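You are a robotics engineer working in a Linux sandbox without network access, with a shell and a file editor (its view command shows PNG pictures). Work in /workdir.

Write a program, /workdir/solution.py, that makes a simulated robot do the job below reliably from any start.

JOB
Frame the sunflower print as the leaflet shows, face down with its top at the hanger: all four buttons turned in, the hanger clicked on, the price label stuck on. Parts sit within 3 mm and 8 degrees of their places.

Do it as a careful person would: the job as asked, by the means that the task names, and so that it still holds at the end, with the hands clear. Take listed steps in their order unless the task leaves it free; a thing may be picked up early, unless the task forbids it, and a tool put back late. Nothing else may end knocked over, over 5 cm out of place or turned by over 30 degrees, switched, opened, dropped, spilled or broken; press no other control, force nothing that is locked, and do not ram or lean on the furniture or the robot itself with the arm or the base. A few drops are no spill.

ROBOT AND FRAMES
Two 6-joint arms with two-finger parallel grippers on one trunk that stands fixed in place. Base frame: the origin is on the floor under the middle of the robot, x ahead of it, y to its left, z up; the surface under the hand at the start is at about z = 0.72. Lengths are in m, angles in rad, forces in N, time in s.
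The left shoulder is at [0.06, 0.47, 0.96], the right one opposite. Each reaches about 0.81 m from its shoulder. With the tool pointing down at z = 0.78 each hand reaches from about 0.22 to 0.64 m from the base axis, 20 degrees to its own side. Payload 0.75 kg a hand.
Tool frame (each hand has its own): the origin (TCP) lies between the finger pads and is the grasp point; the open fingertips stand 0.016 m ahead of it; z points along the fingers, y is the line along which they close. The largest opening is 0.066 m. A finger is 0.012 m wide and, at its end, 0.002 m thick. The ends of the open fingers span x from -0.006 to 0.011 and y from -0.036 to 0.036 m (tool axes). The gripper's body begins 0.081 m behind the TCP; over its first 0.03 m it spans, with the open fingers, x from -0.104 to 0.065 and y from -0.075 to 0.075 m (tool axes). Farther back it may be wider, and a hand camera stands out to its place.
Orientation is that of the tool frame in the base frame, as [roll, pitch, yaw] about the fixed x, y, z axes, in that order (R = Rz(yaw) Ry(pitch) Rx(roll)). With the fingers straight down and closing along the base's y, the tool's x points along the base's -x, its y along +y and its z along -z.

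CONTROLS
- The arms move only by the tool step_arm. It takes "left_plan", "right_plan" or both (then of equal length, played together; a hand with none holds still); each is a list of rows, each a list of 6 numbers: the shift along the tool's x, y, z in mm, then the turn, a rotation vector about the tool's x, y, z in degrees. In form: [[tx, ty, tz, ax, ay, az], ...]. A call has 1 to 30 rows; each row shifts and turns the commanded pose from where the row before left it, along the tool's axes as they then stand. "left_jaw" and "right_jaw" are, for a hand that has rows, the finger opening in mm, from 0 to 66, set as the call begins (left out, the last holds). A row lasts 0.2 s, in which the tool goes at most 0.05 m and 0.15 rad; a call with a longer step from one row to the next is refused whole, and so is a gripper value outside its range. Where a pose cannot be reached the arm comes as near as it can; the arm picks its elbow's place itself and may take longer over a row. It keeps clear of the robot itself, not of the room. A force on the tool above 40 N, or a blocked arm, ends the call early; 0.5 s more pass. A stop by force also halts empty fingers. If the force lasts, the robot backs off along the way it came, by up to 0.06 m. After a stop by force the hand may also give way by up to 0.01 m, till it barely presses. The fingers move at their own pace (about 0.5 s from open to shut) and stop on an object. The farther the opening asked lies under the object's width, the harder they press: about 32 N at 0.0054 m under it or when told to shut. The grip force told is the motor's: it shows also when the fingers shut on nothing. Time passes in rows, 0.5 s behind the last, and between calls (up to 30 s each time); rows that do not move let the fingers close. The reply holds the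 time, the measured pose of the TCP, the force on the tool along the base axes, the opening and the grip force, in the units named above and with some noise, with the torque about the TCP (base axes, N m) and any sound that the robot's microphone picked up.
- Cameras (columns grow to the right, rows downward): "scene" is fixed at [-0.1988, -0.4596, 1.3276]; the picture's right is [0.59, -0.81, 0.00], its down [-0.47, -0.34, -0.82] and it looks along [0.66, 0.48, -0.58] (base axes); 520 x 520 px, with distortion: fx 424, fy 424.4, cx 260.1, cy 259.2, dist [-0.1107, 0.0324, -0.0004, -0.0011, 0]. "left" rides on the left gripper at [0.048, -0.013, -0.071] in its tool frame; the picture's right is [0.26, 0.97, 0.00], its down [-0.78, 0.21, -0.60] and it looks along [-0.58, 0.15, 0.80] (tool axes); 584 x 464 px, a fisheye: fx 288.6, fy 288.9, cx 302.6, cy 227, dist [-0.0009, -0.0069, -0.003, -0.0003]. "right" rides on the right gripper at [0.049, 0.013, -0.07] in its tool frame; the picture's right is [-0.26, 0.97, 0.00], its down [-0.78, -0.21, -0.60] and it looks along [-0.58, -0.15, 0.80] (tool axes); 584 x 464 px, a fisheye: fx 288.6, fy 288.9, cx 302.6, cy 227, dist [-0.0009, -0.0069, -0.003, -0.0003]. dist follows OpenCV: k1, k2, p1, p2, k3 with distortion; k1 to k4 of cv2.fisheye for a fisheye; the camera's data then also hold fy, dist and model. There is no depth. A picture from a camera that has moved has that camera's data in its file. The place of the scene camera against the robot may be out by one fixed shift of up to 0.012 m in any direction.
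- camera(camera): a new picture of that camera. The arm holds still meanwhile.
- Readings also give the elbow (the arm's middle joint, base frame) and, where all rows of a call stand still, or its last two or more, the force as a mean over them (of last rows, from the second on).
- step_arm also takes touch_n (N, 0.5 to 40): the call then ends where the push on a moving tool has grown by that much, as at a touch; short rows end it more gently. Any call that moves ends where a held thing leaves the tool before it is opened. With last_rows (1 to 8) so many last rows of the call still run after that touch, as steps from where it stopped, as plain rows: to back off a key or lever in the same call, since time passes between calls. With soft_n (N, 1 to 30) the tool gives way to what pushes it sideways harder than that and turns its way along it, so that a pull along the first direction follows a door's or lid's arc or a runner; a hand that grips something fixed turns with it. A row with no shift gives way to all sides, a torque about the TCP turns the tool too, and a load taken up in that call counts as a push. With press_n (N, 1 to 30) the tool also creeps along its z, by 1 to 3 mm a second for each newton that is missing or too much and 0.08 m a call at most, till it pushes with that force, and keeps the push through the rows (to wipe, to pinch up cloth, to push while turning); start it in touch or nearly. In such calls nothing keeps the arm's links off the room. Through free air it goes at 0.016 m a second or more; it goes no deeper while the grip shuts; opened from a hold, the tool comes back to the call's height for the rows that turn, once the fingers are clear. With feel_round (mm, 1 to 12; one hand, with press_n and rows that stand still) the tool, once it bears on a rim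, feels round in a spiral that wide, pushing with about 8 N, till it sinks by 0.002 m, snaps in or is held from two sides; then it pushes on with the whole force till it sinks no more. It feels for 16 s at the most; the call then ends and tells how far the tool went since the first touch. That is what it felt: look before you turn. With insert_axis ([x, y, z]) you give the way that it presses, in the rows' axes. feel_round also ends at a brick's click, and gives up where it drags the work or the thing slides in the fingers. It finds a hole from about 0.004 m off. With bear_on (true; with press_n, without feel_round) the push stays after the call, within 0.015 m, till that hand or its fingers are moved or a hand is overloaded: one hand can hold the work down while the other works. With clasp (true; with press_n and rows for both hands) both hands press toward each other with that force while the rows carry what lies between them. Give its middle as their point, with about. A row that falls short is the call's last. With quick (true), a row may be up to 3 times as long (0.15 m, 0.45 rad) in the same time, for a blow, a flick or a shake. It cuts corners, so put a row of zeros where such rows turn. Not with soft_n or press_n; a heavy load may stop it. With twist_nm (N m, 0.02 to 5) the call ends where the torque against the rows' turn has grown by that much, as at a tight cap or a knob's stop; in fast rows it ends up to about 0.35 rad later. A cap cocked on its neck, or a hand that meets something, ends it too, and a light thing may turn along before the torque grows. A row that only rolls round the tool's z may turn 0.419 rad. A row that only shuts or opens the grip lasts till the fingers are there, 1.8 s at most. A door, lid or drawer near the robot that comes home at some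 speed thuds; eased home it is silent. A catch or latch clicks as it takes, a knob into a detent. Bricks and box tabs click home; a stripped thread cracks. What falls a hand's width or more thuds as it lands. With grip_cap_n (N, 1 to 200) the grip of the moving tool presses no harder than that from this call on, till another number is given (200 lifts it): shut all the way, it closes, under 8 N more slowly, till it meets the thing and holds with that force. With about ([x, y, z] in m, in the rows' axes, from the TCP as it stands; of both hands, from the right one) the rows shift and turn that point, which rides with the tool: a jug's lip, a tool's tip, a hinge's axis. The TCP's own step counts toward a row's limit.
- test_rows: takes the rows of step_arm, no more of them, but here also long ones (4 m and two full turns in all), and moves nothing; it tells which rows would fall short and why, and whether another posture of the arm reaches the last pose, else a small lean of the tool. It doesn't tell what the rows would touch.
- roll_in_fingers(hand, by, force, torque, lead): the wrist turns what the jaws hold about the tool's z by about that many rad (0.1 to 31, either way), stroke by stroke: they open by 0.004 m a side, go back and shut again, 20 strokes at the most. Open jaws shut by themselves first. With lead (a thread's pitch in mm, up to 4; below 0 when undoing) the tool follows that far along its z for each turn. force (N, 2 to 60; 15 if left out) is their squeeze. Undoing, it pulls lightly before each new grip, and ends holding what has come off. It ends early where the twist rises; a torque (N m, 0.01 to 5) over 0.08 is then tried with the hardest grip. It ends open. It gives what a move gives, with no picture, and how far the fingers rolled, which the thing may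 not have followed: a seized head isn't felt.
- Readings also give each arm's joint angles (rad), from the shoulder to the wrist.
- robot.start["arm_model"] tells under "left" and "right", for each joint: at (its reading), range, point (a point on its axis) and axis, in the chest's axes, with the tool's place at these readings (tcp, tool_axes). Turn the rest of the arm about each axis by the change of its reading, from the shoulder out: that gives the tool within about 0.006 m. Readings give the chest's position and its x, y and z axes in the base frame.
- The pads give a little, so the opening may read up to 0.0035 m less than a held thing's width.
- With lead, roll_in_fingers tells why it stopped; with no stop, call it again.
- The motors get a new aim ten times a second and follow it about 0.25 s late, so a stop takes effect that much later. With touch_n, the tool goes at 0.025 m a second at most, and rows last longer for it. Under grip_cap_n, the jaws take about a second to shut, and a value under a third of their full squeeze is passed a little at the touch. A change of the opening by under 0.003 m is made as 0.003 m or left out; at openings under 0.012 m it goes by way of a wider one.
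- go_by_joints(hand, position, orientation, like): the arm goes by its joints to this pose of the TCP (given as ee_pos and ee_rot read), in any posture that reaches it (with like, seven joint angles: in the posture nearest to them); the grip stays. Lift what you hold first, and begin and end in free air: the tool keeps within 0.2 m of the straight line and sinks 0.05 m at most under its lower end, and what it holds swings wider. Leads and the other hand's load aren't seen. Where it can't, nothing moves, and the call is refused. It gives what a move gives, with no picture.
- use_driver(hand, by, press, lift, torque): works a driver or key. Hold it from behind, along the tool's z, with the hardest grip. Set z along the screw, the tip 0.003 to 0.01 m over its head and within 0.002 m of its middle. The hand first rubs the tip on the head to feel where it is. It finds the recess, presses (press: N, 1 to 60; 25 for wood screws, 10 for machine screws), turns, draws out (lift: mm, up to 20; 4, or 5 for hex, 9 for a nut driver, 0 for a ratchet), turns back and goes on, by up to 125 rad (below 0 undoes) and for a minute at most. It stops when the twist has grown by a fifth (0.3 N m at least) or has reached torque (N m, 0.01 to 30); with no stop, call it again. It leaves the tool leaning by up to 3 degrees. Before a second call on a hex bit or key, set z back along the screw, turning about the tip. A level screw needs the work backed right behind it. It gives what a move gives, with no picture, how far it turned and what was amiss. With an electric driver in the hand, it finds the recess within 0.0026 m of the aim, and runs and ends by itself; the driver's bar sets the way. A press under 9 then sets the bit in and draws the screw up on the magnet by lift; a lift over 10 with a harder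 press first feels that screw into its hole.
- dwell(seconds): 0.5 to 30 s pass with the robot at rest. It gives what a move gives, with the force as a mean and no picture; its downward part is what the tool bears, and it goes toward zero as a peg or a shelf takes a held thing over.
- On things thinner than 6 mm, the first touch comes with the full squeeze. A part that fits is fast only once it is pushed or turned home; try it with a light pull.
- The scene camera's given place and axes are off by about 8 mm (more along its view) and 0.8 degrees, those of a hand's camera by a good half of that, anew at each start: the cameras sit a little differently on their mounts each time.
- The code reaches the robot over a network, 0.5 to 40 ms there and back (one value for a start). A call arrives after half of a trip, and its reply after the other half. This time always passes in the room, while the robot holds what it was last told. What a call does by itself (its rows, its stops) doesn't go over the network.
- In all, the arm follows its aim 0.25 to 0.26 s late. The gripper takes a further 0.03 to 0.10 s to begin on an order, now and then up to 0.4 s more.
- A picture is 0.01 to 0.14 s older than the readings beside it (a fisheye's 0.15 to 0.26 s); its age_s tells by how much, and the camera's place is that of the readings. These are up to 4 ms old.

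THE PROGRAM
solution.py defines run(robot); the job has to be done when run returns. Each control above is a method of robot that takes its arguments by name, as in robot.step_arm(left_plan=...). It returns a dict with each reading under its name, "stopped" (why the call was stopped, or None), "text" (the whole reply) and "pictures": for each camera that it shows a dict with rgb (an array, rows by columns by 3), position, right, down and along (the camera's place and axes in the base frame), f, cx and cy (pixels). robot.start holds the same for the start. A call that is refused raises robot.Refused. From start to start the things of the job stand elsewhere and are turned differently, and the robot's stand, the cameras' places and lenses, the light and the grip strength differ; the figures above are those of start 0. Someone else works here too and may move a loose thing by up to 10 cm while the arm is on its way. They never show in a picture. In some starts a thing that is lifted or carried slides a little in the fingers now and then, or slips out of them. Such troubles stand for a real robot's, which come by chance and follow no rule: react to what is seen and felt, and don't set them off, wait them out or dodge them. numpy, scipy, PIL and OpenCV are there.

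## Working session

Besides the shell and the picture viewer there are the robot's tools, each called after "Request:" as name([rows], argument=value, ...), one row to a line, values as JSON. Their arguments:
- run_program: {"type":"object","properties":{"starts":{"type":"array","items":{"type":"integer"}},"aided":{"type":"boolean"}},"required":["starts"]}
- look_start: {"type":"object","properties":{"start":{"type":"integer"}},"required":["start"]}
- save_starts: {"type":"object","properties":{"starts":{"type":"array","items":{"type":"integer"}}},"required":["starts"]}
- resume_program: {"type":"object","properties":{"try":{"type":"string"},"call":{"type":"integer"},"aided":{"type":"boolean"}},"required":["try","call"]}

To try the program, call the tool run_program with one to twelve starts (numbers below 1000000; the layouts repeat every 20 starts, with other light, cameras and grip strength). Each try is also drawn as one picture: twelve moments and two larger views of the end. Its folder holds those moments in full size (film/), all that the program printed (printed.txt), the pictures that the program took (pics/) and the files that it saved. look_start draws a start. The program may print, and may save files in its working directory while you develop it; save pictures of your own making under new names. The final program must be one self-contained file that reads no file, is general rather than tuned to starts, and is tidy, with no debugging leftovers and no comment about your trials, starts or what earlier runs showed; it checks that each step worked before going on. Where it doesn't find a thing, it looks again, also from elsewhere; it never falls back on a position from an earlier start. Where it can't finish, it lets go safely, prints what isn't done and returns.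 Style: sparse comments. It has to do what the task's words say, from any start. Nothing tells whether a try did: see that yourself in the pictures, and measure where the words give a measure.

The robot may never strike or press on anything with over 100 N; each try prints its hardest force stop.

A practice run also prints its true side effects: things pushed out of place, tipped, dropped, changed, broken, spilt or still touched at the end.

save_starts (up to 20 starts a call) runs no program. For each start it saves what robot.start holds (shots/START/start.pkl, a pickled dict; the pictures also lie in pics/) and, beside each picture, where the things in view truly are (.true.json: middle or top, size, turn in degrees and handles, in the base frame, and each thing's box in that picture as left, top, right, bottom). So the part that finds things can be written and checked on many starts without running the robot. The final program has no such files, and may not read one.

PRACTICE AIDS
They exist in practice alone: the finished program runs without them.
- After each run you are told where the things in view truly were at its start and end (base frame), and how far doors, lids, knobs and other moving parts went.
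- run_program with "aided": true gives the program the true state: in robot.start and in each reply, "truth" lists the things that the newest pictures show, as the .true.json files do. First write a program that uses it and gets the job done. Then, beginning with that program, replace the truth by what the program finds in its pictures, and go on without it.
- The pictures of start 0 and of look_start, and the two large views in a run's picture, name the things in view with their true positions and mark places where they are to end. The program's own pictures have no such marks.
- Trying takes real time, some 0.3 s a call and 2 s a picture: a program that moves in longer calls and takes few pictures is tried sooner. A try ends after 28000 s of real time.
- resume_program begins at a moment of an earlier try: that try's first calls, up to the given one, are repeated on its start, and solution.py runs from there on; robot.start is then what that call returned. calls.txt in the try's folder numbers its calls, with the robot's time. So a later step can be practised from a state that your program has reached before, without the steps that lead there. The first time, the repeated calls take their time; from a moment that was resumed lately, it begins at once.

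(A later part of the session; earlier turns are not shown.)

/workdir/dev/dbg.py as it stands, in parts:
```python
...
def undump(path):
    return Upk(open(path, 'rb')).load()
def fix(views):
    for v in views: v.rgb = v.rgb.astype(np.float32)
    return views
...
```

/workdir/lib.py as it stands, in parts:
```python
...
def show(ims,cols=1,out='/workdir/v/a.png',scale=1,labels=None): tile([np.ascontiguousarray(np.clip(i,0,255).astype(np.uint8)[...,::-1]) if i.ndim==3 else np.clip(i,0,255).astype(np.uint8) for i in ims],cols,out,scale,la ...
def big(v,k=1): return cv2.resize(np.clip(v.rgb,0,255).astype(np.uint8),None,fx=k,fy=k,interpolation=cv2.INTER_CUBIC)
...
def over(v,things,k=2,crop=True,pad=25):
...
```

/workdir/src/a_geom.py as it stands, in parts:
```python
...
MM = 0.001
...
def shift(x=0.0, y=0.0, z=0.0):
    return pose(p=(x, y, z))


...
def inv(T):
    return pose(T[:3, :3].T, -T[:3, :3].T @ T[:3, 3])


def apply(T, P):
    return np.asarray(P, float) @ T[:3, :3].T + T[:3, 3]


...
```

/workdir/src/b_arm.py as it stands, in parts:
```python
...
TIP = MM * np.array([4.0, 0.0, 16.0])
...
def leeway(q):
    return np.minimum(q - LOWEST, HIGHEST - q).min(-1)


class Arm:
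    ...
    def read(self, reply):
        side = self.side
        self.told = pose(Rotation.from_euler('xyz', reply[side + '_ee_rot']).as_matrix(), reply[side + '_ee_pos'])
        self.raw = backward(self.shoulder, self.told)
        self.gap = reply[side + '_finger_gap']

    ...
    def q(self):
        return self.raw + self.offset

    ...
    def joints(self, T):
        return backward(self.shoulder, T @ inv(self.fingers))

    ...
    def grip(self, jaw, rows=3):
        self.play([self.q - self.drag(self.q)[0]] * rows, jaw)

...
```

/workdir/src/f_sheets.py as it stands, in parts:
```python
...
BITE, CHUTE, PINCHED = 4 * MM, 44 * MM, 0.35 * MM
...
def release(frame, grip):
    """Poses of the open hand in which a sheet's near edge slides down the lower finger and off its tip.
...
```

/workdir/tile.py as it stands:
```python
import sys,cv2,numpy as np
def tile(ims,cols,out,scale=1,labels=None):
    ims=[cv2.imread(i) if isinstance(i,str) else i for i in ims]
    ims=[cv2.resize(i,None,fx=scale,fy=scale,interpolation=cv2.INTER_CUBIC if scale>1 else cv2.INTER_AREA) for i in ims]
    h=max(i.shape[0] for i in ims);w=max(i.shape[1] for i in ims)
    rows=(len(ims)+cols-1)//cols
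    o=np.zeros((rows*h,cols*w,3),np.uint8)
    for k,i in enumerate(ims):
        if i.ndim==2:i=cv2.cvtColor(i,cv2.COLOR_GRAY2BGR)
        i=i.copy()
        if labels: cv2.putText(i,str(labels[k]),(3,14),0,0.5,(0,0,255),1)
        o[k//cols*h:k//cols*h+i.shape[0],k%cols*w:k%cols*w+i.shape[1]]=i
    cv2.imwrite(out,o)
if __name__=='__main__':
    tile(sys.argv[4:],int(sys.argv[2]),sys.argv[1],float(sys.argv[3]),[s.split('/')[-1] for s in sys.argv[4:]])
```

```bash
cd /workdir && awk '/^\[29[1-9] |^\[30[0-9] |^\[31[0-8] /' runs/059_start112/notes.txt | cut -c1-130; rm -f v/a.png; python - <<'E'
from lib import *
def kept(run,pat):
    K = undump(run + '/kept.pkl'); lines = [l for l in open(run + '/notes.txt').read().split('\n') if l.startswith('[') and not any(w in l for w in ('] STOPPED', '] SHORT', '] SOUND', ']   moved'))]
    return [(fix([v])[0],t) for v,t,n in K if pat in lines[n-1]]
a=kept('runs/059_start114','  holder'); b=kept('runs/059_start112','label miss')
print(len(a),len(b))
ims=[big(a[0][0]),big(a[4][0])]+[over(v,t[1:],3,pad=30) for v,t in (b[0],b[1],b[2],b[-1])]
show(ims,3)
E
```

```text
[291 641s] dumped step16
[291 641s] best left button 0.484
[293 646s] frame 0.943 [0.39, 0.39] [413.5068  -2.7769 719.8613] -79.541
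[293 646s] button left button 0.992 1.000 0.308 true 0.000
[294 649s] settle 0.249
[296 651s] settle 0.903
[297 652s]   moved picture frame [0.417, -0.003, 0.728] -79.0 -> [0.43, 0.0, 0.728] -84.0 tilt 0
[297 652s]   moved glass pane [0.418, -0.003, 0.726] -79.0 -> [0.431, 0.0, 0.726] -84.0 tilt 0
[297 652s]   moved window mat [0.418, -0.003, 0.729] -79.0 -> [0.431, 0.0, 0.729] -84.0 tilt 0
[297 652s]   moved sunflower print [0.418, -0.003, 0.731] -79.0 -> [0.431, 0.0, 0.731] -84.0 tilt 0
[297 652s]   moved backing board [0.418, -0.003, 0.733] -79.0 -> [0.431, 0.0, 0.733] -84.0 tilt 0
[297 652s] STOPPED stopped in row 3 (left hand): the held thing left the tool; the commanded pose is now the measured one
[303 662s] frame 0.876 [0.26, 0.5] [427.5111   3.1221 719.9522] -84.582
[303 662s] button left button 1.000 1.000 0.171 true 0.100
[310 678s] settle 0.248
[312 681s] settle 0.525
[318 691s] frame 0.918 [0.5, 0.5] [434.7715   2.9585 720.6546] -77.867
[318 691s] button left button 0.999 1.000 89.745 true 90.000
6 7
```

View /workdir/v/a.png

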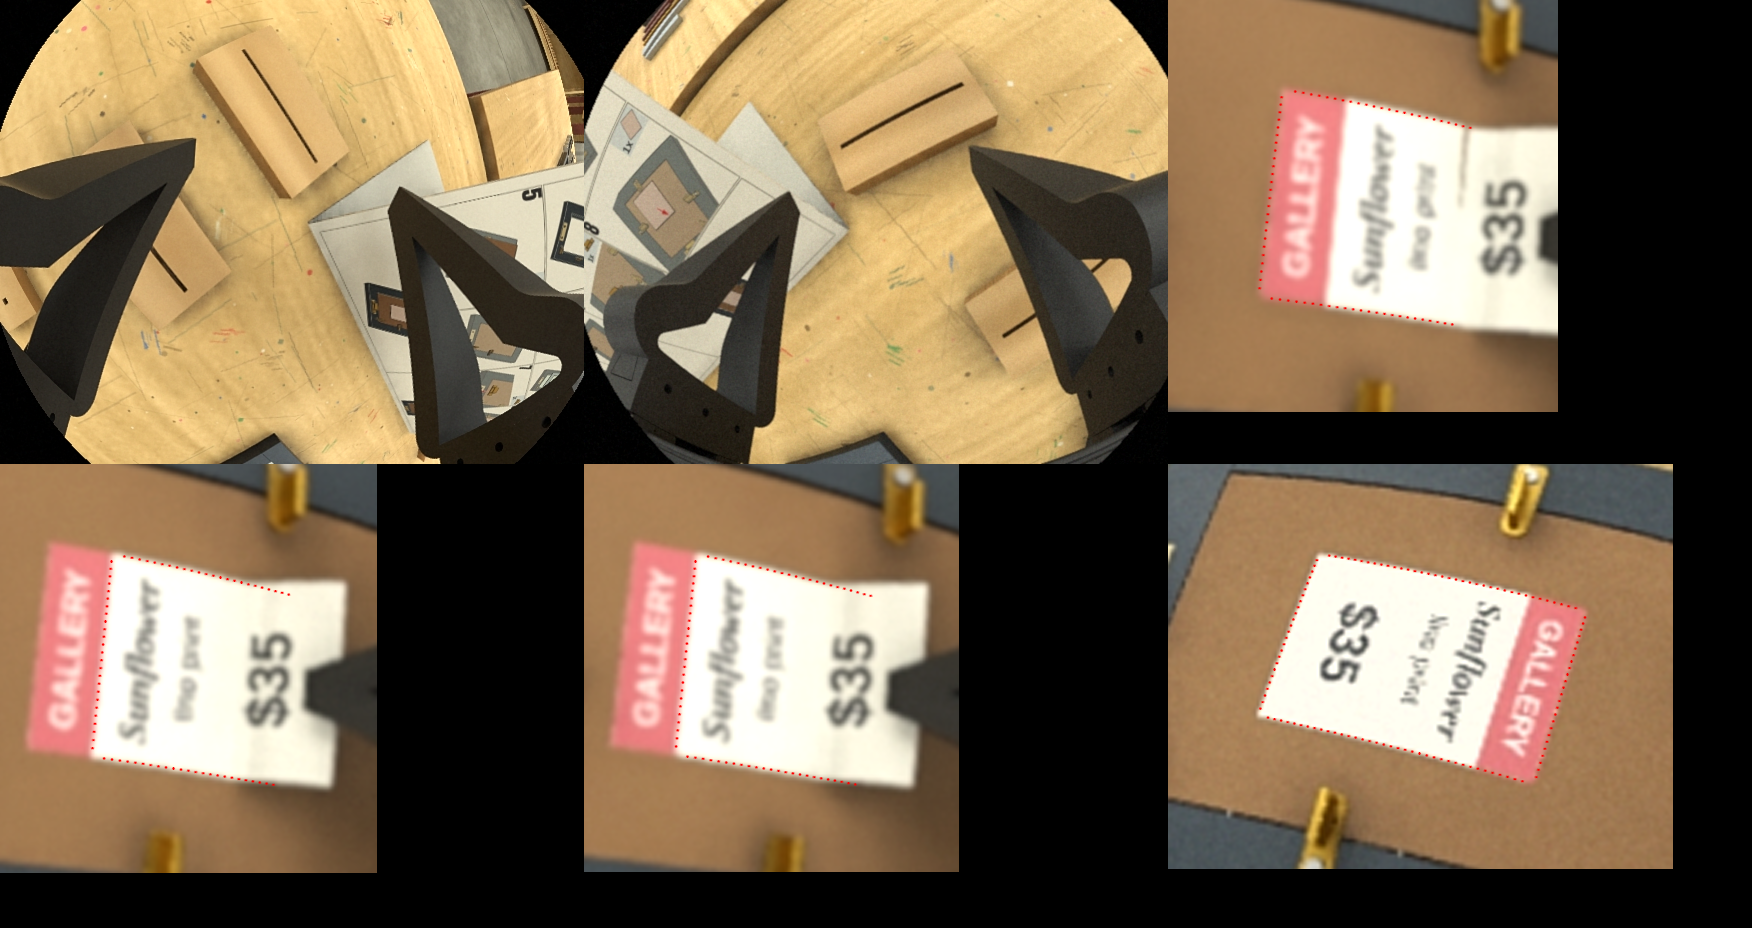

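```bash
cd /workdir && python - <<'E'
from lib import *
for path in ['runs/059_start112/entered1.pkl','runs/059_start112/entered3.pkl','runs/059_start114/entered3.pkl','runs/059_start114/entered2.pkl']:
    job=undump(path)[0]; arm=[a for a in job.arms if a.load][0]; grip=arm.load[1]
    W=release(job.frame,grip); Q=np.array([arm.joints(T) for T in W+[W[-1]@shift(z=-0.06)]])
    print(path, 'leeway',leeway(Q).round(2)); print('  q0',arm.q.round(2),'last',Q[-1].round(2), 'step',np.abs(np.diff([arm.q,*Q],axis=0)).max(1).round(2))
    lower=np.sign(grip[1,2]); print('  upper', (apply(inv(job.frame.pose)@W[-2],TIP-Y*lower*CHUTE/2)/MM).round(1))
E
awk '/^\[11[0-9] /' runs/059_start112/notes.txt | cut -c1-130 | tail -8
```

```text
runs/059_start112/entered1.pkl leeway [ 0.33  0.33  0.34  0.28  0.19  0.09 -0.01 -0.12 -0.1   0.01  0.11  0.22  0.32  0.32  0.34  0.39]
  q0 [ 1.3   0.82  1.56 -1.43  0.96 -2.45] last [ 1.27  0.66  1.51 -0.66  0.83  2.59] step [0.02 0.09 0.09 0.09 0.1  0.1  0.1  0.1  6.18 0.11 0.11 0.11 0.11 0.11 0.07 0.14]
  upper [-26.6 -31.8  40.8]
runs/059_start112/entered3.pkl leeway [0.29 0.29 0.3  0.3  0.3  0.3  0.29 0.29 0.29 0.28 0.28 0.27 0.26 0.25 0.28 0.41]
  q0 [ 1.31  0.86  1.45 -1.33  1.04  0.59] last [ 1.29  0.74  1.37 -0.62  0.96 -0.58] step [0.01 0.08 0.09 0.09 0.09 0.09 0.09 0.1  0.1  0.1  0.1  0.1  0.1  0.1  0.06 0.13]
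  upper [-24.8 -34.6  39. ]
runs/059_start114/entered3.pkl leeway [0.37 0.38 0.38 0.39 0.39 0.39 0.38 0.35 0.32 0.3  0.28 0.26 0.25 0.24 0.25 0.3 ]
  q0 [ 1.28  0.78  1.68 -1.68  0.84  0.94] last [ 1.25  0.58  1.71 -0.83  0.55 -0.32] step [0.01 0.08 0.08 0.08 0.09 0.09 0.1  0.1  0.11 0.11 0.12 0.12 0.13 0.13 0.09 0.17]
  upper [-25.8 -35.8  45.5]
runs/059_start114/entered2.pkl leeway [0.3  0.31 0.31 0.32 0.33 0.33 0.34 0.34 0.34 0.34 0.35 0.34 0.34 0.34 0.37 0.5 ]
  q0 [-1.31  0.85  1.49  1.34  1.02  2.53] last [-1.27  0.65  1.55  0.65  0.88  2.46] step [0.01 0.04 0.04 0.04 0.04 0.05 0.05 0.05 0.05 0.06 0.06 0.06 0.06 0.06 0.06 0.14]
  upper [-25.2 -29.2  39.5]
[111 263s]   true in frame window mat [ 0.1  4.  52. ] 0.000 31 [0.728, 0.817] [0.413, -0.001, 0.728] -88.000
[114 267s] watch [0.93 0.88] [ 0.3  0.2 -0.   0.8  0.3  4.4] at [-0.7 10.1 46.9] frame [410.9   0.9 719.4] -88.165
[114 267s]   true in frame window mat [-0.7 10.  46. ] 0.000 30 [0.727, 0.805] [0.415, 0.002, 0.728] -88.000
[114 267s] entered [[-51.1, 75.7, 0.1], [50.9, 75.1, 0.6]]
[114 267s] dumped step5
[114 267s] dumped entered1
[115 268s] TROUBLE seat_sheet the right arm cannot follow that line
[119 274s]   moved window mat [0.419, 0.002, 0.753] -88.0 -> [0.411, 0.001, 0.733] -87.0 tilt 3
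```

```bash
cd /workdir && ls && wc -l src/*.py && cat build.sh && cat src/a_geom.py src/b_arm.py
```

```text
__pycache__
build.sh
dev
devlib.py
err13.pkl
fake.py
kept.py
kl.py
lib.py
n.sh
notes.sh
pics
runs
shots
sim.py
solution.py
src
src_v1
src_v2
start0
strip.py
t1.py
t10.py
t11.py
t12.py
t13.py
t14.py
t15.py
t16.py
t17.py
t18.py
t19.py
t2.py
t20.py
t21.py
t22.py
t23.py
t24.py
t25.py
t26.py
t27.py
t28.py
t29.py
t3.py
t30.py
t31.py
t32.py
t33.py
t34.py
t35.py
t36.py
t37.py
t38.py
t39.py
t4.py
t40.py
t41.py
t42.py
t43.py
t5.py
t6.py
t7.py
t8.py
t9.py
tile.py
truth.py
v
  134 src/a_geom.py
  335 src/b_arm.py
  264 src/c_vision.py
  274 src/d_things.py
  246 src/e_job.py
  293 src/f_sheets.py
   55 src/g_buttons.py
  176 src/h_hanger.py
  131 src/i_label.py
   79 src/z_run.py
 1987 total
#!/bin/bash
# build.sh [experiment]
cd /workdir
if [ -n "$1" ]; then cat src/[a-z]*.py dev/dbg.py dev/$1.py > solution.py; else python strip.py; fi
python -m py_compile solution.py
"""Frame the sunflower print with two arms, guided by the cameras on their hands."""
import itertools
from contextlib import suppress

import cv2
import numpy as np
from scipy.sparse.csgraph import dijkstra
from scipy.spatial import cKDTree
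from scipy.spatial.transform import Rotation

MM = 0.001
DEG = np.pi / 180
TABLE = 0.72
X, Y, Z = np.eye(3)


class Trouble(Exception):
    """A step did not go as it should."""


# ---------------------------------------------------------------- geometry

def length(v):
    return np.linalg.norm(v, axis=-1)


def unit(v):
    v = np.asarray(v, float)
    return v / (length(v)[..., None] + 1e-12)


def pose(R=np.eye(3), p=(0, 0, 0)):
    T = np.eye(4)
    T[:3, :3], T[:3, 3] = R, p
    return T


def shift(x=0.0, y=0.0, z=0.0):
    return pose(p=(x, y, z))


def turn(vector):
    return pose(Rotation.from_rotvec(vector).as_matrix())


def flat(x, y, yaw, z=TABLE):
    return shift(x, y, z) @ turn(Z * yaw)


def yaw_of(T):
    return np.arctan2(T[1, 0], T[0, 0])


def wrap(angle):
    return (angle + np.pi) % (2 * np.pi) - np.pi


def facing(z, y, p=(0, 0, 0)):
    z = unit(z)
    x = unit(np.cross(y, z))
    return pose(np.c_[x, np.cross(z, x), z], p)


def heading(azimuth, elevation):
    return np.array([np.cos(azimuth) * np.cos(elevation), np.sin(azimuth) * np.cos(elevation), np.sin(elevation)])


def inv(T):
    return pose(T[:3, :3].T, -T[:3, :3].T @ T[:3, 3])


def apply(T, P):
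    return np.asarray(P, float) @ T[:3, :3].T + T[:3, 3]


def nudge(T, step):
    return T @ shift(*step[:3]) @ turn(step[3:])


def change(A, B):
    D = inv(A) @ B
    return np.r_[D[:3, 3], Rotation.from_matrix(D[:3, :3]).as_rotvec()]


def between(poses, step):
    """Poses at even steps along straight lines through the given ones."""
    way = []
    for a, b in zip(poses, poses[1:]):
        whole = change(a, b)
        n = int(max(length(whole[:3]), 0.15 * length(whole[3:])) / step) + 1
        way += [nudge(a, whole * (k + 1) / n) for k in range(n)]
    return way


def about(point, vector):
    return shift(*point) @ turn(vector) @ shift(*-np.asarray(point))


def adjoint(T):
    R = T[:3, :3]
    return np.block([[R, np.cross(T[:3, 3], R.T).T], [np.zeros((3, 3)), R]])


def spin(axis, angle):
    i, j = (axis + 1) % 3, (axis + 2) % 3
    R = np.zeros(np.shape(angle) + (3, 3))
    R[..., axis, axis] = 1
    R[..., i, i] = R[..., j, j] = np.cos(angle)
    R[..., j, i], R[..., i, j] = np.sin(angle), -np.sin(angle)
    return R


def slab(near, far):
    """Corners of a solid between two sections (z, x0, x1, y0, y1) given in mm."""
    return MM * np.array([[[(x, y, s[0]) for y in s[3:5]] for x in s[1:3]] for s in (near, far)])


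def block(x0, x1, y0, y1, z0, z1):
    return slab((z0, x0, x1, y0, y1), (z1, x0, x1, y0, y1))


def skin(solid, step):
    """Points spread over the surface of a solid."""
    counts = [int(np.ceil(length(np.diff(solid, axis=k)).max() / step)) + 1 for k in range(3)]
    weights = [np.linspace((1, 0), (0, 1), n) for n in counts]
    points = np.einsum('ia,jb,kc,abcx->ijkx', *weights, solid)
    outer = np.ones(counts, bool)
    outer[1:-1, 1:-1, 1:-1] = False
    return points[outer]


def outside(solid, P):
    """How far points lie outside an upright block."""
    return np.maximum(solid[0, 0, 0] - P, P - solid[1, 1, 1]).max(-1)


# ---------------------------------------------------------------- the arms

UPPER, CRANK, FORE, HAND = np.hypot(0.3, 0.06), np.arctan2(0.06, 0.3), 0.3, 0.2
LOWEST = np.array([-2.0, -1.7, 0.6, -2.98, 0.25, -2.98])
HIGHEST = np.array([2.0, 1.15, 2.95, 2.98, 2.12, 2.98])
EFFORT = np.array([1.0, 1.0, 1.0, 0.5, 0.5, 0.3])
PULSE_GAIN = np.array([0.4, 0.8, 0.5, 0.35, 0.35, 0.35])
PULSE_FLOOR = np.array([1.2, 1.3, 1.5, 0.4, 0.4, 0.4])
STIFFNESS = np.array([200.0, 200.0, 250.0, 45.0, 60.0, 10.0])
OPEN = 66 * MM
TIP = MM * np.array([4.0, 0.0, 16.0])

FINGER = [(16, -1.5, 9.5, 0, 2), (-26, -17, 17, 3, 20), (-55, -26, 33, 6, 31), (-81, -26, 33, 6, 42)]
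PALM = [block(-32, 32, -75, 75, -115, -81), block(-104, 0, -28, 28, -150, -81),
        block(0, 66, -38, 38, -140, -72), block(-35, 35, -40, 40, -215, -115)]
FOREARM = block(-32, 32, -42, 42, -30, 300)
BLINKERS = [block(-26, 12, 31, 75, -40, 17), block(-26, 12, -75, -31, -40, 17)]
PEDESTAL = block(-75, 75, -75, 75, -240, 40)
DECK = block(-400, 182, -700, 700, 600, 842)


def hand_solids(gap):
    finger = [slab(a, b) + Y * gap / 2 for a, b in zip(FINGER, FINGER[1:])]
    return finger + [part * (1, -1, 1) for part in finger] + PALM


def lowest(T):
    """Midway between the fingertips' corners that lie lowest in this pose."""
    return TIP - X * 5.5 * MM * np.clip(20 * T[2, 0], -1, 1)


def links(shoulder, q):
    """Place and axes of forearm and hand, for one set of joint angles or for many."""
    q = np.moveaxis(np.asarray(q), -1, 0)
    base = spin(2, q[0])
    elbow = shoulder + UPPER * (base @ spin(1, q[1] + CRANK))[..., 2]
    fore = base @ spin(1, q[1] + q[2])
    hand = fore @ spin(2, q[3]) @ spin(1, q[4]) @ spin(2, q[5])
    return fore, elbow, hand, elbow + FORE * fore[..., 2] + HAND * hand[..., 2]


def forward(shoulder, q):
    return pose(*links(shoulder, q)[2:])


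def backward(shoulder, T):
    w = T[:3, 3] - HAND * T[:3, 2] - shoulder
    bend = np.arccos(np.clip((w @ w - UPPER ** 2 - FORE ** 2) / (2 * UPPER * FORE), -1, 1))
    lean = np.arctan2(np.hypot(w[0], w[1]), w[2]) - np.arctan2(FORE * np.sin(bend), UPPER + FORE * np.cos(bend))
    swing = np.arctan2(w[1], w[0])
    M = (spin(2, swing) @ spin(1, lean + bend)).T @ T[:3, :3]
    return np.array([swing, lean - CRANK, bend + CRANK, np.arctan2(M[1, 2], M[0, 2]),
                     np.arccos(np.clip(M[2, 2], -1, 1)), np.arctan2(M[2, 1], -M[2, 0])])


def leeway(q):
    return np.minimum(q - LOWEST, HIGHEST - q).min(-1)


class Arm:
    """One arm. Poses are those of the real fingers: the readings corrected by what the camera has shown."""

    def __init__(self, robot, side, things):
        self.robot, self.side, self.things = robot, side, things
        self.sign = 1 if side == 'left' else -1
        self.shoulder = np.array([0.06, 0.47 * self.sign, 0.96])
        self.bias, self.floor = np.zeros(6), np.zeros((2, 6))
        self.other = self.load = self.source = None
        self.casts, self.level = [], 188.0
        self.jaw, self.snapped = OPEN, False
        self.read(robot.start)
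        self.lens = inv(self.told) @ camera_pose(robot.start['pictures'][side])
        self.aim = self.told
        self.forget()

    def forget(self):
        """Drop the calibration."""
        self.offset, self.fingers, self.mount, self.outline = np.zeros(6), np.eye(4), self.lens, None

    def read(self, reply):
        side = self.side
        self.told = pose(Rotation.from_euler('xyz', reply[side + '_ee_rot']).as_matrix(), reply[side + '_ee_pos'])
        self.raw = backward(self.shoulder, self.told)
        self.gap = reply[side + '_finger_gap']

    @property
    def q(self):
        return self.raw + self.offset

    @property
    def pose(self):
        return self.at(self.q)

    def at(self, q):
        return forward(self.shoulder, q) @ self.fingers

    def joints(self, T):
        return backward(self.shoulder, T @ inv(self.fingers))

    def solids(self):
        fore, elbow = links(self.shoulder, self.q)[:2]
        return [apply(self.pose, part) for part in hand_solids(self.gap)] + [apply(pose(fore, elbow), FOREARM)]

    def hull(self):
        return cKDTree(np.concatenate([skin(part, 0.025) for part in self.solids()]))

    def clearance(self, Q, skip=(), jaw=None, alone=False):
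        """Least distance of arm and load from the room and the other arm, for each set of joint angles."""
        fore, elbow, hand, tcp = links(self.shoulder, np.atleast_2d(Q))
        local = [skin(part, 0.025) for part in hand_solids(self.jaw if jaw is None else jaw)]
        thing, grip = self.load or (None, None)
        if thing:
            local += [apply(grip, skin(part, 0.025)) for part in thing.solids]
        local = apply(self.fingers, np.concatenate(local))
        P = np.concatenate([local @ hand.transpose(0, 2, 1) + tcp[:, None],
                            skin(FOREARM, 0.05) @ fore.transpose(0, 2, 1) + elbow[:, None]], 1).astype(np.float32)
        room = P[..., 2].min(1) - TABLE
        blocks = [(t.pose, part) for t in self.things if t.known and t is not thing and t not in skip
                  for part in t.bulk]
        blocks += [(pose(p=arm.shoulder), PEDESTAL) for arm in (self, self.other)] + [(shift(), DECK)]
        for T, part in blocks:
            room = np.minimum(room, outside(part, apply(inv(T), P)).min(1))
        if alone:
            return room
        return np.minimum(room, self.other.hull().query(P, distance_upper_bound=0.08)[0].min(1) - 0.015)

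    def sync(self):
        """Make the commanded pose a known one."""
        for x, z in ((0, 0), (10, 10), (-10, 10), (20, 30)):
            T = shift(x * MM, 0, z * MM) @ forward(self.shoulder, self.raw - self.drag(self.q)[0])
            try:
                self.hear(self.robot.go_by_joints(hand=self.side, position=T[:3, 3].tolist(),
                                                  orientation=Rotation.from_matrix(T[:3, :3]).as_euler('xyz').tolist()))
            except self.robot.Refused:
                continue
            self.aim = T
            return
        raise Trouble('the %s arm is stuck' % self.side)

    def hear(self, reply):
        self.read(reply)
        self.other.read(reply)
        self.snapped |= any(line.startswith('heard') and 'snap' in line for line in reply['text'].splitlines())

    def play(self, aims, jaw=None):
        """Send joint aims as rows. Tells whether all of them ran."""
        self.jaw = self.jaw if jaw is None else jaw
        rows, poses = [], [self.aim]
        for q in aims:
            last = poses[-1]
            whole = change(last, forward(self.shoulder, q - self.offset))
            parts = int(max(length(whole[:3]) / 0.048, length(whole[3:]) / 0.145)) + 1
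            poses += [nudge(last, whole * (k + 1) / parts) for k in range(parts)]
        for a, b in zip(poses, poses[1:]):
            rows.append((change(a, b) / np.repeat([MM, DEG], 3)).tolist())
        for k in range(0, len(rows), 30):
            try:
                reply = self.robot.step_arm(**{self.side + '_plan': rows[k:k + 30], self.side + '_jaw': self.jaw / MM})
            except self.robot.Refused as refusal:
                raise Trouble('the %s arm refused a move: %s' % (self.side, refusal)) from refusal
            self.hear(reply)
            self.aim = poses[min(k + 30, len(rows))]
            if reply['stopped'] or 'out of reach' in reply['text']:
                self.sync()
                return False
        return True

    def drag(self, q):
        """How far the joints sag past their aims at these angles, and how far friction holds them back."""
        fore, _, hand, tcp = links(np.zeros(3), q)
        reach, lever = length((tcp - 0.1 * hand[:, 2])[:2]), np.cross(hand[:, 2], -Z)
        sag = [-1.4, 60 * reach - 2, 3, 10 * lever @ fore[:, 2], 6 * lever @ fore @ spin(2, q[3])[:, 1], 0]
        return MM * np.array(sag) + self.bias, MM * np.array([2.5, 7 + 28 * reach, 6.8, 1.8, 3.3, 2.5])

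    def follow(self, path, jaw=None, free=True):
        """Run through joint angles, each aim led by the friction that the joint has to overcome.
        Moves through free air also refine the estimate of the sag."""
        path = np.array([self.q] + list(path))
        ahead = path[np.minimum(np.arange(1, len(path)) + 1, len(path) - 1)]
        behind = path[np.maximum(np.arange(1, len(path)) - 3, 0)]
        lead = np.tanh((ahead - behind) / (3 * MM))
        sag, friction = np.moveaxis([self.drag(q) for q in path[1:]], 1, 0)
        aims = path[1:] - sag + friction * lead
        done = self.play(list(aims) + [aims[-1], path[-1] - sag[-1]], jaw)
        if done and free:
            self.bias += 0.4 * np.clip(self.q - path[-1], -0.012, 0.012) * np.abs(lead[-1])
        return done

    def line(self, goal, step=0.01, jaw=None, free=True):
        return self.through(between([self.pose, goal], step), jaw, free)

    def through(self, poses, jaw=None, free=True):
        path = np.array([self.joints(T) for T in poses])
        if leeway(path).min() < -0.07 or np.abs(np.diff([self.q, *path], axis=0)).max() > 0.6:
            raise Trouble('the %s arm cannot follow that line' % self.side)
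        return self.follow(path, jaw, free)

    def jacobian(self, point=TIP):
        q = self.q
        return np.array([apply(self.at(q + 1e-4 * e), point) - apply(self.at(q), point) for e in np.eye(6)]).T / 1e-4

    def strain(self, force):
        """How far the joints' aims must lie past their angles for the fingertips to push with that force."""
        give = force @ self.jacobian() / STIFFNESS
        return give + np.clip(give, -self.drag(self.q)[1], self.drag(self.q)[1])

    def press(self, forces):
        """Push down where the fingertips rest, harder and harder until something snaps."""
        rest = self.q - self.drag(self.q)[0]
        for force in forces:
            if not self.play([rest + self.strain(-Z * force)] * 5) or self.snapped:
                break
        self.play([rest] * 2)

    def grip(self, jaw, rows=3):
        self.play([self.q - self.drag(self.q)[0]] * rows, jaw)

    def settle(self, goal, point=TIP, within=0.5 * MM, tries=8):
        """Work a point of the hand onto its place by short pulses, which move a sticking joint a little."""
        for _ in range(tries):
            q, miss = self.q, apply(goal, point) - apply(self.pose, point)
            wrist = (self.joints(goal) - q)[3:]
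            wrist[np.abs(wrist) < 6 * MM] = 0
            if length(miss) < within and not wrist.any():
                break
            J = self.jacobian(point)
            want = np.r_[np.linalg.solve(J[:, :3], miss - J[:, 3:] @ wrist), wrist]
            step = np.clip(want, -0.02, 0.02) * (np.abs(want) * length(J.T) > within / 2.5)
            step[3:] = np.clip(wrist, -0.02, 0.02)
            way, (sag, friction) = ((step > 0).astype(int), np.arange(6)), self.drag(q)
            pulse = np.sign(step) * np.maximum(PULSE_FLOOR * friction + self.floor[way], 0) + step / PULSE_GAIN
            if not self.play([q - sag + pulse, q - sag + step]):
                break
            short = np.abs(step) - (self.q - q) * np.sign(step)
            self.floor[way] = np.clip(self.floor[way] + np.clip(0.5 * short / PULSE_GAIN, -0.004, 0.004), -0.012, 0.012)

    def route(self, goal, margin, skip=()):
        """Corners of a free way in joint space, from a roadmap whose edges are checked on demand."""
        ends = np.array([self.q, goal])
        slack = np.maximum(margin - self.clearance(ends, skip) + 2 * MM, 0)

        def free(a, b):
            Q = np.linspace(a, b, int(length((b - a) * EFFORT) / 0.03) + 3)
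            near = np.exp(-length((Q[:, None] - ends) * EFFORT) / 0.15) @ slack
            return (self.clearance(Q, skip) > margin - near).all()

        if free(*ends):
            return ends
        random = np.random.default_rng(0)
        for spread in (0.25, 0.5, 0.9):
            mix = random.uniform(size=(150, 1))
            nodes = mix * ends[0] + (1 - mix) * ends[1] + random.normal(size=(150, 6)) * spread
            nodes = nodes[leeway(nodes) > 0]
            nodes = np.r_[ends, nodes[self.clearance(nodes, skip) > margin + 0.01]]
            cost = length((nodes[:, None] - nodes) * EFFORT) + 0.1
            cost[0, 1] = cost[1, 0] = np.inf
            sound = set()
            for _ in range(120):
                far, before = dijkstra(cost, indices=1, return_predecessors=True)
                if np.isinf(far[0]):
                    break
                way = [0]
                while way[-1] != 1:
                    way.append(before[way[-1]])
                for a, b in zip(way, way[1:]):
                    if (a, b) not in sound and not free(nodes[a], nodes[b]):
                        cost[a, b] = cost[b, a] = np.inf
                        break
                    sound.add((a, b))
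                else:
                    return nodes[way]
        raise Trouble('no free way for the %s arm' % self.side)

    def travel(self, goal, jaw=None, margin=0.02, skip=()):
        self.jaw = self.jaw if jaw is None else jaw
        if leeway(goal) < -0.05:
            raise Trouble('the %s arm cannot reach that far' % self.side)
        for _ in range(2):
            corners = self.route(goal, margin, skip)
            path, pace = [], 0.07 if self.load else 0.1
            for a, b in zip(corners, corners[1:]):
                n = int(length((b - a) * np.maximum(EFFORT, 0.8)) / pace * 1.25) + 2
                s = np.arange(1, n + 1) / n
                path += list(a + (s - 0.1 * np.sin(2 * np.pi * s))[:, None] * (b - a))
            if self.follow(path) or np.abs(self.q - goal).max() < 0.06:
                return
        raise Trouble('the %s arm was stopped on its way' % self.side)

    def park(self):
        home = self.joints(facing(-Z, Y, (0.3, 0.38 * self.sign, 0.99)))
        if np.abs(self.q - home).max() > 0.1:
            self.travel(home)

    def ease(self, poses, skip=(), jaw=None, margin=0.008):
        """How comfortably the arm passes through these poses; below zero if it cannot."""
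        Q = np.array([self.joints(T) for T in poses])
        spare = leeway(Q).min()
        if spare < 0 or np.abs(np.diff(Q, axis=0)).max(initial=0) > 1.5:
            return -1.0
        room = self.clearance(Q, skip, jaw, alone=True).min() - margin
        return min(spare, 0.5) + 15 * min(room, 0.02) if room > 0 else room

    def look(self):
        return View(self, self.robot.camera(camera=self.side)['pictures'][self.side])

    def vantage(self, points, azimuth, elevation, distance, roll=None, skip=(), margin=0.02):
        """Joint angles from which the camera has a free view of some points, as nearly from that direction as can be."""
        camera = inv(self.fingers) @ self.mount
        sight = inv(facing(SIGHT, Y, camera[:3, 3]))
        points = np.atleast_2d(points)
        middle, wanted, now = points.mean(0), heading(azimuth, elevation), self.q
        rival, options = self.other.hull(), []
        for da, de, far in itertools.product((0, -20, 20, -45, 45, -80, 80), (0, -12, 12, -25), (1, 1.25, 1.6)):
            way = heading(azimuth + da * DEG, elevation + de * DEG)
            eye = middle + way * distance * far
            if rival.query(np.linspace(eye, middle + 0.04 * way, 12))[0].min() < 0.02:
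                continue
            for angle in np.arange(0, 360, 30) * DEG:
                T = facing(-way, heading(angle, 0), eye) @ sight
                q = self.joints(T)
                if leeway(q) > 0:
                    rays = unit(apply(inv(T @ camera), points))
                    hidden = shadowed(apply(inv(T), points), camera[:3, 3], BLINKERS)
                    hidden |= (rays[:, 2] < 0.6) | (np.abs(rays[:, 1]) > 0.65)
                    cost = 2.5 * length(way - wanted) + 1.5 * (far - 1) + 3 * max(0.25 - leeway(q), 0) + 4 * hidden.mean()
                    cost += 0.15 * length((q - now) * EFFORT) + (0 if roll is None else 0.3 * abs(q[5] - roll))
                    options.append((cost, q))
        Q = np.array([q for _, q in sorted(options, key=lambda option: option[0])])
        for k in range(0, len(Q), 40):
            free = self.clearance(Q[k:k + 40], skip) > margin
            if free.any():
                return Q[k + free.argmax()]
        raise Trouble('the %s camera finds no place to look from' % self.side)
```

```bash
cd /workdir && cat src/c_vision.py
```

```text
# ---------------------------------------------------------------- seeing

WOOD = np.array([225.0, 188.0, 120.0])
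SIGHT = unit((-0.24, 0.0, 1.0))
FINGER_LINES = MM * np.array([[(8.9, 0.01, 16.2), (-1.1, -0.21, 15.75)], [(-0.77, -0.35, 17.7), (-23.0, 5.83, -43.3)],
                              [(16.64, 20.18, -26.3), (7.74, 1.19, 17.7)]])


def camera_pose(picture):
    u, _, v = np.linalg.svd(np.c_[picture['right'], picture['down'], picture['along']])
    return pose(u @ v, picture['position'])


def sample(image, uv):
    flat_uv = uv.reshape(-1, uv.shape[-2], 2).astype(np.float32)
    out = cv2.remap(image, flat_uv, None, cv2.INTER_LINEAR, borderMode=cv2.BORDER_REPLICATE)
    return out.reshape(uv.shape[:-1] + image.shape[2:])


def ramp(value, low, high):
    return np.clip((value - low) / (high - low), 0, 1)


def strung(a, b, step=3 * MM, trim=0.04):
    """Points along an edge, and its direction at each."""
    s = np.linspace(trim, 1 - trim, max(int(length(b - a) / step), 3))[:, None]
    return a + s * (b - a), np.tile(unit(b - a), (len(s), 1))


def shadowed(P, eye, solids):
    """Which points are hidden from the eye by upright blocks."""
    low, high = (np.array([part[k, k, k] for part in solids]) for k in (0, 1))
    ray = np.where(np.abs(eye - P) < 1e-9, 1e-9, eye - P)[:, None]
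    a, b = (low + 2e-4 - P[:, None]) / ray, (high - 2e-4 - P[:, None]) / ray
    enter, leave = np.minimum(a, b).max(2), np.maximum(a, b).min(2)
    return ((leave > np.maximum(enter, 0)) & (enter < 1)).any(1)


class View:
    """A picture from a hand's fisheye camera, with its colours set by those of the table."""

    def __init__(self, arm, picture):
        self.arm = arm
        self.focal = np.array([picture['f'], picture.get('fy', picture['f'])])
        self.centre = np.array([picture['cx'], picture['cy']])
        self.bend = np.r_[picture['dist'][3::-1], 1.0]
        self.raw = backward(arm.shoulder, camera_pose(picture) @ inv(arm.lens))
        self.gap = arm.gap
        self.rival = arm.other.solids()
        self.rgb = np.asarray(picture['rgb'], np.float32)
        self.place()
        self.balance()

    def balance(self):
        """The colour cast is learnt from the camera's first pictures; the brightness is set anew for each."""
        arm, smooth = self.arm, cv2.GaussianBlur(self.rgb, (0, 0), 2)[self.free] + 1
        r, g, b = np.log(smooth / np.median(arm.casts or [WOOD], axis=0)).T
        slack, burnt = 1 if arm.casts else 2.2, smooth[:, 0] > 248
        wood = (np.abs(b - g) < 0.16 * slack) & ((np.abs(r - g) < 0.07 * slack) | burnt) & (smooth[:, 1] > 110)
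        if (wood & ~burnt).sum() > 15000 and len(arm.casts) < 7:
            colour = np.median(smooth[wood & ~burnt], axis=0)
            arm.casts.append(colour / colour[1])
        if wood.sum() > 4000:
            arm.level = np.median(smooth[wood, 1])
        cast = np.median(arm.casts or [WOOD], axis=0)
        self.rgb *= np.float32(WOOD / cast * cast[1] / arm.level)

    def place(self):
        arm = self.arm
        q = self.raw + arm.offset
        self.pose = forward(arm.shoulder, q) @ arm.mount
        rows, columns = self.rgb.shape[:2]
        mask = np.zeros((rows, columns), np.uint8)
        cv2.circle(mask, (columns // 2, rows // 2), columns // 2, 1, -1)
        mask[:4] = mask[-4:] = mask[:, :4] = mask[:, -4:] = 0
        own = [apply(arm.at(q), part) for part in hand_solids(self.gap)[:6]]
        for part in own + self.rival:
            P = apply(inv(self.pose), skin(part, 0.01))
            P = P[P[:, 2] > 0.2 * length(P)]
            if len(P) > 3:
                cv2.fillConvexPoly(mask, cv2.convexHull(self.pixels(P).round().astype(np.int32)), 0)
        self.free = cv2.erode(mask, np.ones((5, 5), np.uint8)) > 0

    def colours(self):
        """Brightness relative to the table, and the logarithms of red and blue over green."""
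        r, g, b = np.moveaxis(cv2.GaussianBlur(self.rgb, (0, 0), 1) + 4, -1, 0)
        return g / WOOD[1], np.log(r / g), np.log(b / g)

    def pixels(self, P):
        side = np.hypot(P[..., 0], P[..., 1]) + 1e-12
        angle = np.arctan2(side, P[..., 2])
        radius = angle * np.polyval(self.bend, np.minimum(angle ** 2, 2.5))
        return P[..., :2] * (radius / side)[..., None] * self.focal + self.centre

    def project(self, P):
        return self.pixels(apply(inv(self.pose), P))

    def sees(self, uv):
        return sample(self.free.astype(np.float32), uv) > 0.99

    def crossings(self, image, P, D, sign, reach):
        """Find the edges near the camera-frame points P, running along D, that brighten to the side given by sign."""
        uv = self.pixels(P)
        along = unit(self.pixels(P + D * MM) - uv)
        across = along[:, ::-1] * (1, -1)
        s = np.arange(-reach - 1.5, reach + 1.6, 0.5)
        line = uv[:, None] + s[:, None] * across[:, None]
        profile = sum(sample(image, line + k * along[:, None]) for k in (-1.2, 0, 1.2)) / 3
        rise = (profile[:, 4:] - profile[:, :-4]) * sign[:, None]
        peak = (rise[:, 1:-1] >= rise[:, :-2]) & (rise[:, 1:-1] > rise[:, 2:])
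        worth = peak * np.sqrt(np.maximum(rise[:, 1:-1], 0)) * (1 - 0.4 * (s[3:-3] / reach) ** 2)
        row, k = np.arange(len(uv)), worth.argmax(1)
        a, b, c = rise[row, k], rise[row, k + 1], rise[row, k + 2]
        at = s[k + 3] + 0.25 * np.clip((a - c) / np.minimum(a - 2 * b + c, -1e-6), -1, 1)
        return uv, across, at, b * (worth[row, k] > 0)

    def equations(self, image, T, P, D, sign, reach, faint):
        """Normal equations for a step of the camera-frame pose T toward the edges seen, and the share that fits."""
        C = apply(T, P)
        uv, across, at, rise = self.crossings(image, C, D @ T[:3, :3].T, sign, reach)
        slope = np.stack([((self.pixels(C + 1e-5 * e) - uv) * across).sum(1) for e in T[:3, :3].T], 1) / 1e-5
        J = np.c_[slope, np.cross(P, slope)]
        weight = ramp(rise, faint, 4 * faint) / (1 + (at / max(reach / 4, 0.5)) ** 2)
        return J.T @ (J * weight[:, None]), J.T @ (at * weight), (rise > faint) & (np.abs(at) < 1)

    def clues(self, thing, reach, blockers=()):
        T = inv(self.pose) @ thing.pose
        eye = inv(T)[:3, 3]
        P, D, sign = thing.edges(eye)
        if not len(P):
            return np.zeros((6, 6)), np.zeros(6), np.zeros(0, bool)
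        keep = ~shadowed(P, eye, thing.solids) & self.sees(self.pixels(apply(T, P)))
        for other in blockers:
            if other is not thing:
                B = inv(other.pose) @ thing.pose
                keep &= ~shadowed(apply(B, P), apply(B, eye), other.solids)
        if keep.sum() < 6:
            return np.zeros((6, 6)), np.zeros(6), np.zeros(0, bool)
        image = self.rgb @ np.float32(thing.shade(eye))
        return self.equations(image, T, P[keep], D[keep], sign[keep], reach, thing.faint)


def fit(thing, views, spread, reaches=(6, 4, 3, 2, 2), blockers=()):
    """Move the thing's pose onto its edges in the views. Returns the share of them that are seen where they belong."""
    start, prior = thing.pose, np.diag(np.asarray(spread, float) ** -2)
    for reach in np.repeat(reaches, 2):
        A, b, hits = zip(*(view.clues(thing, reach, blockers) for view in views))
        thing.firmness = sum(A) + prior
        thing.pose = nudge(thing.pose, np.linalg.solve(thing.firmness, sum(b) - prior @ change(start, thing.pose)))
    hits = np.concatenate(hits)
    return hits.sum() / max(len(hits), thing.least)


def fit_together(things, spreads, own, other, reaches=(10, 6, 4, 3, 2, 1.5)):
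    """Fit things in the views of both hands. The other hand's camera is placed by what it sees."""
    n, origin = len(things), things[0].pose
    starts, eye, drift = [thing.pose for thing in things], other.pose, np.zeros(6)
    prior = np.diag(np.concatenate([*spreads, np.repeat([3 * MM, 0.01], 3)]) ** -2)
    for reach in np.repeat(reaches, 2):
        A, hits = prior.copy(), [[] for _ in things]
        b = -prior @ np.concatenate([change(T, thing.pose) for T, thing in zip(starts, things)] + [drift])
        for (k, thing), view in itertools.product(enumerate(things), (own, other)):
            J = np.eye(6, 6 * n + 6, 6 * k)
            J[:, -6:] = adjoint(inv(thing.pose) @ origin) * (view is other)
            firmness, pull, hit = view.clues(thing, reach, things)
            A, b = A + J.T @ firmness @ J, b + J.T @ pull
            hits[k].extend(hit)
        steps = np.linalg.solve(A, b).reshape(-1, 6)
        for thing, step in zip(things, steps):
            thing.pose = nudge(thing.pose, step)
        drift += steps[-1]
        other.pose = origin @ inv(nudge(origin, drift)) @ eye
    return [sum(hit) / max(len(hit), thing.least) for hit, thing in zip(hits, things)]


def search(thing, views, centre, radius, yaws, grid=3 * MM, seen=0.25):
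    """Best place on the table for the thing's pattern of coloured marks, and how well it scores from 0 to 1."""
    P, weight = thing.marks()
    border = int(length(P[:, :2]).max() / grid) + 2
    nx, ny = (2 * int(r / grid) + 1 for r in np.broadcast_to(radius, 2))
    xs, ys = (c + grid * (np.arange(n + 2 * border) - border - n // 2) for c, n in zip(centre, (nx, ny)))
    tints = [np.dstack([thing.tint(view.colours()) * view.free, view.free]).astype(np.float32) for view in views]
    layers = {}
    for z in set(P[:, 2]):
        plane = np.stack(np.broadcast_arrays(xs[:, None], ys, TABLE + z), -1)
        layers[z] = sum(sample(tint, view.project(plane)) for tint, view in zip(tints, views))
    best = (-1.0, None)
    for yaw in yaws:
        cells = np.rint(apply(turn(Z * yaw), P)[:, :2] / grid).astype(int) + border
        sums = np.zeros((2, nx, ny, 2), np.float32)
        for (i, j), z, w in zip(cells, P[:, 2], weight):
            sums[int(w < 0)] += abs(w) * layers[z][i:i + nx, j:j + ny]
        enough = seen * len(views) * np.array([weight[weight > 0].sum(), -weight[weight < 0].sum()])
        share = sums[..., 0] / np.maximum(sums[..., 1], enough[:, None, None])
        score = cv2.GaussianBlur(share[0] - share[1], (3, 3), 0)
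        i, j = np.unravel_index(score.argmax(), score.shape)
        if score[i, j] > best[0]:
            best = (score[i, j], flat(xs[i + border], ys[j + border], yaw))
    return best


def finger_mount(arm, views):
    """Where the camera sits relative to the fingers, from their outline in the mean of several pictures."""
    view = views[-1]
    image = 16 * np.sqrt(np.mean([v.rgb.mean(2) for v in views], axis=0))
    lines = [strung(*((line + Y * view.gap / 2) * (1, s, 1)), step=1.5 * MM) + (-s,)
             for s in (1, -1) for line in FINGER_LINES]
    P, D = (np.concatenate([line[k] for line in lines]) for k in (0, 1))
    sign = np.concatenate([[line[2]] * len(line[0]) for line in lines])
    start = inv(shift(-2 * MM, 0, 2 * MM) @ arm.lens)
    steps = MM * np.array(list(itertools.product(np.arange(-10.5, 11, 1.5), range(-11, 12), np.arange(-10.5, 11, 1.5))))
    C = apply(start, P[::3] + steps[:, None])
    uv = view.pixels(C)
    across = unit(view.pixels(C + D[::3] @ start[:3, :3].T * MM) - uv)[..., ::-1] * (1, -1) * sign[::3, None]
    smooth = cv2.GaussianBlur(image, (0, 0), 1.5)
    contrast = np.sqrt(np.maximum(sample(smooth, uv + 2.5 * across) - sample(smooth, uv - 2.5 * across), 0))
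    T = start @ shift(*steps[contrast.mean(1).argmax()])
    prior = np.diag(np.repeat([5 * MM, 0.1 * DEG], 3) ** -2)
    for reach in (6, 6, 4, 3, 2, 2):
        A, b, hits = view.equations(image, T, P, D, sign, reach, 6)
        T = nudge(T, np.linalg.solve(A + prior, b - prior @ change(start, T)))
    note('fingers', hits.mean(), change(arm.lens, inv(T)) / MM)
    if hits.mean() < 0.4:
        raise Trouble('the %s camera does not make out its fingers' % arm.side)
    return inv(T)


def calibrate(arms, sightings, frame):
    """Set the joint offsets, camera mounts and the frame's place that best explain the sightings of the frame.
    Returns the largest error left, in standard deviations."""
    spread = np.r_[np.tile(np.repeat([0.02, 5 * MM], 6), 2), 0.1, 0.1, 0.3]
    slack = np.diag(np.repeat([0.4 * MM, 1.5 * MM], 3) ** 2)
    roots = [np.linalg.cholesky(np.linalg.inv(slack + np.linalg.inv(firmness))).T for *_, firmness in sightings]

    def unpack(x):
        return ({arm: (x[12 * k:12 * k + 6], nudge(arm.lens, x[12 * k + 6:12 * k + 12])) for k, arm in enumerate(arms)},
                flat(*frame.centre[:2] + x[24:26], yaw_of(frame.pose) + x[26]))

    def errors(x):
        model, place = unpack(x)
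        out = [root @ change(seen, inv(forward(arm.shoulder, raw + model[arm][0]) @ model[arm][1]) @ place)
               for root, (arm, raw, seen, _) in zip(roots, sightings)]
        for arm in arms:
            if arm.outline is not None:
                out.append(change(np.eye(4), model[arm][1] @ inv(arm.outline)) / np.repeat([1 * MM, 6 * MM], 3))
        return np.array(out)

    x = np.zeros(len(spread))
    for k in range(6):
        e = errors(x)
        J = np.stack([(errors(x + 1e-6 * d) - e) / 1e-6 for d in np.eye(len(x))], -1)
        weight = 1 / np.sqrt(1 + (length(e)[:, None] / 5) ** 2 * (k > 1))
        J, e = (J * weight[..., None]).reshape(-1, len(x)), (e * weight).ravel()
        x -= np.linalg.solve(J.T @ J + np.diag(spread ** -2), J.T @ e + x * spread ** -2)
    worst = length(errors(x)).max()
    note('calibrated', length(errors(x)).round(1))
    model, frame.pose = unpack(x)
    for arm in arms:
        arm.offset, arm.mount = model[arm]
        if arm.outline is not None:
            arm.fingers = arm.mount @ inv(arm.outline)
    return worst
```

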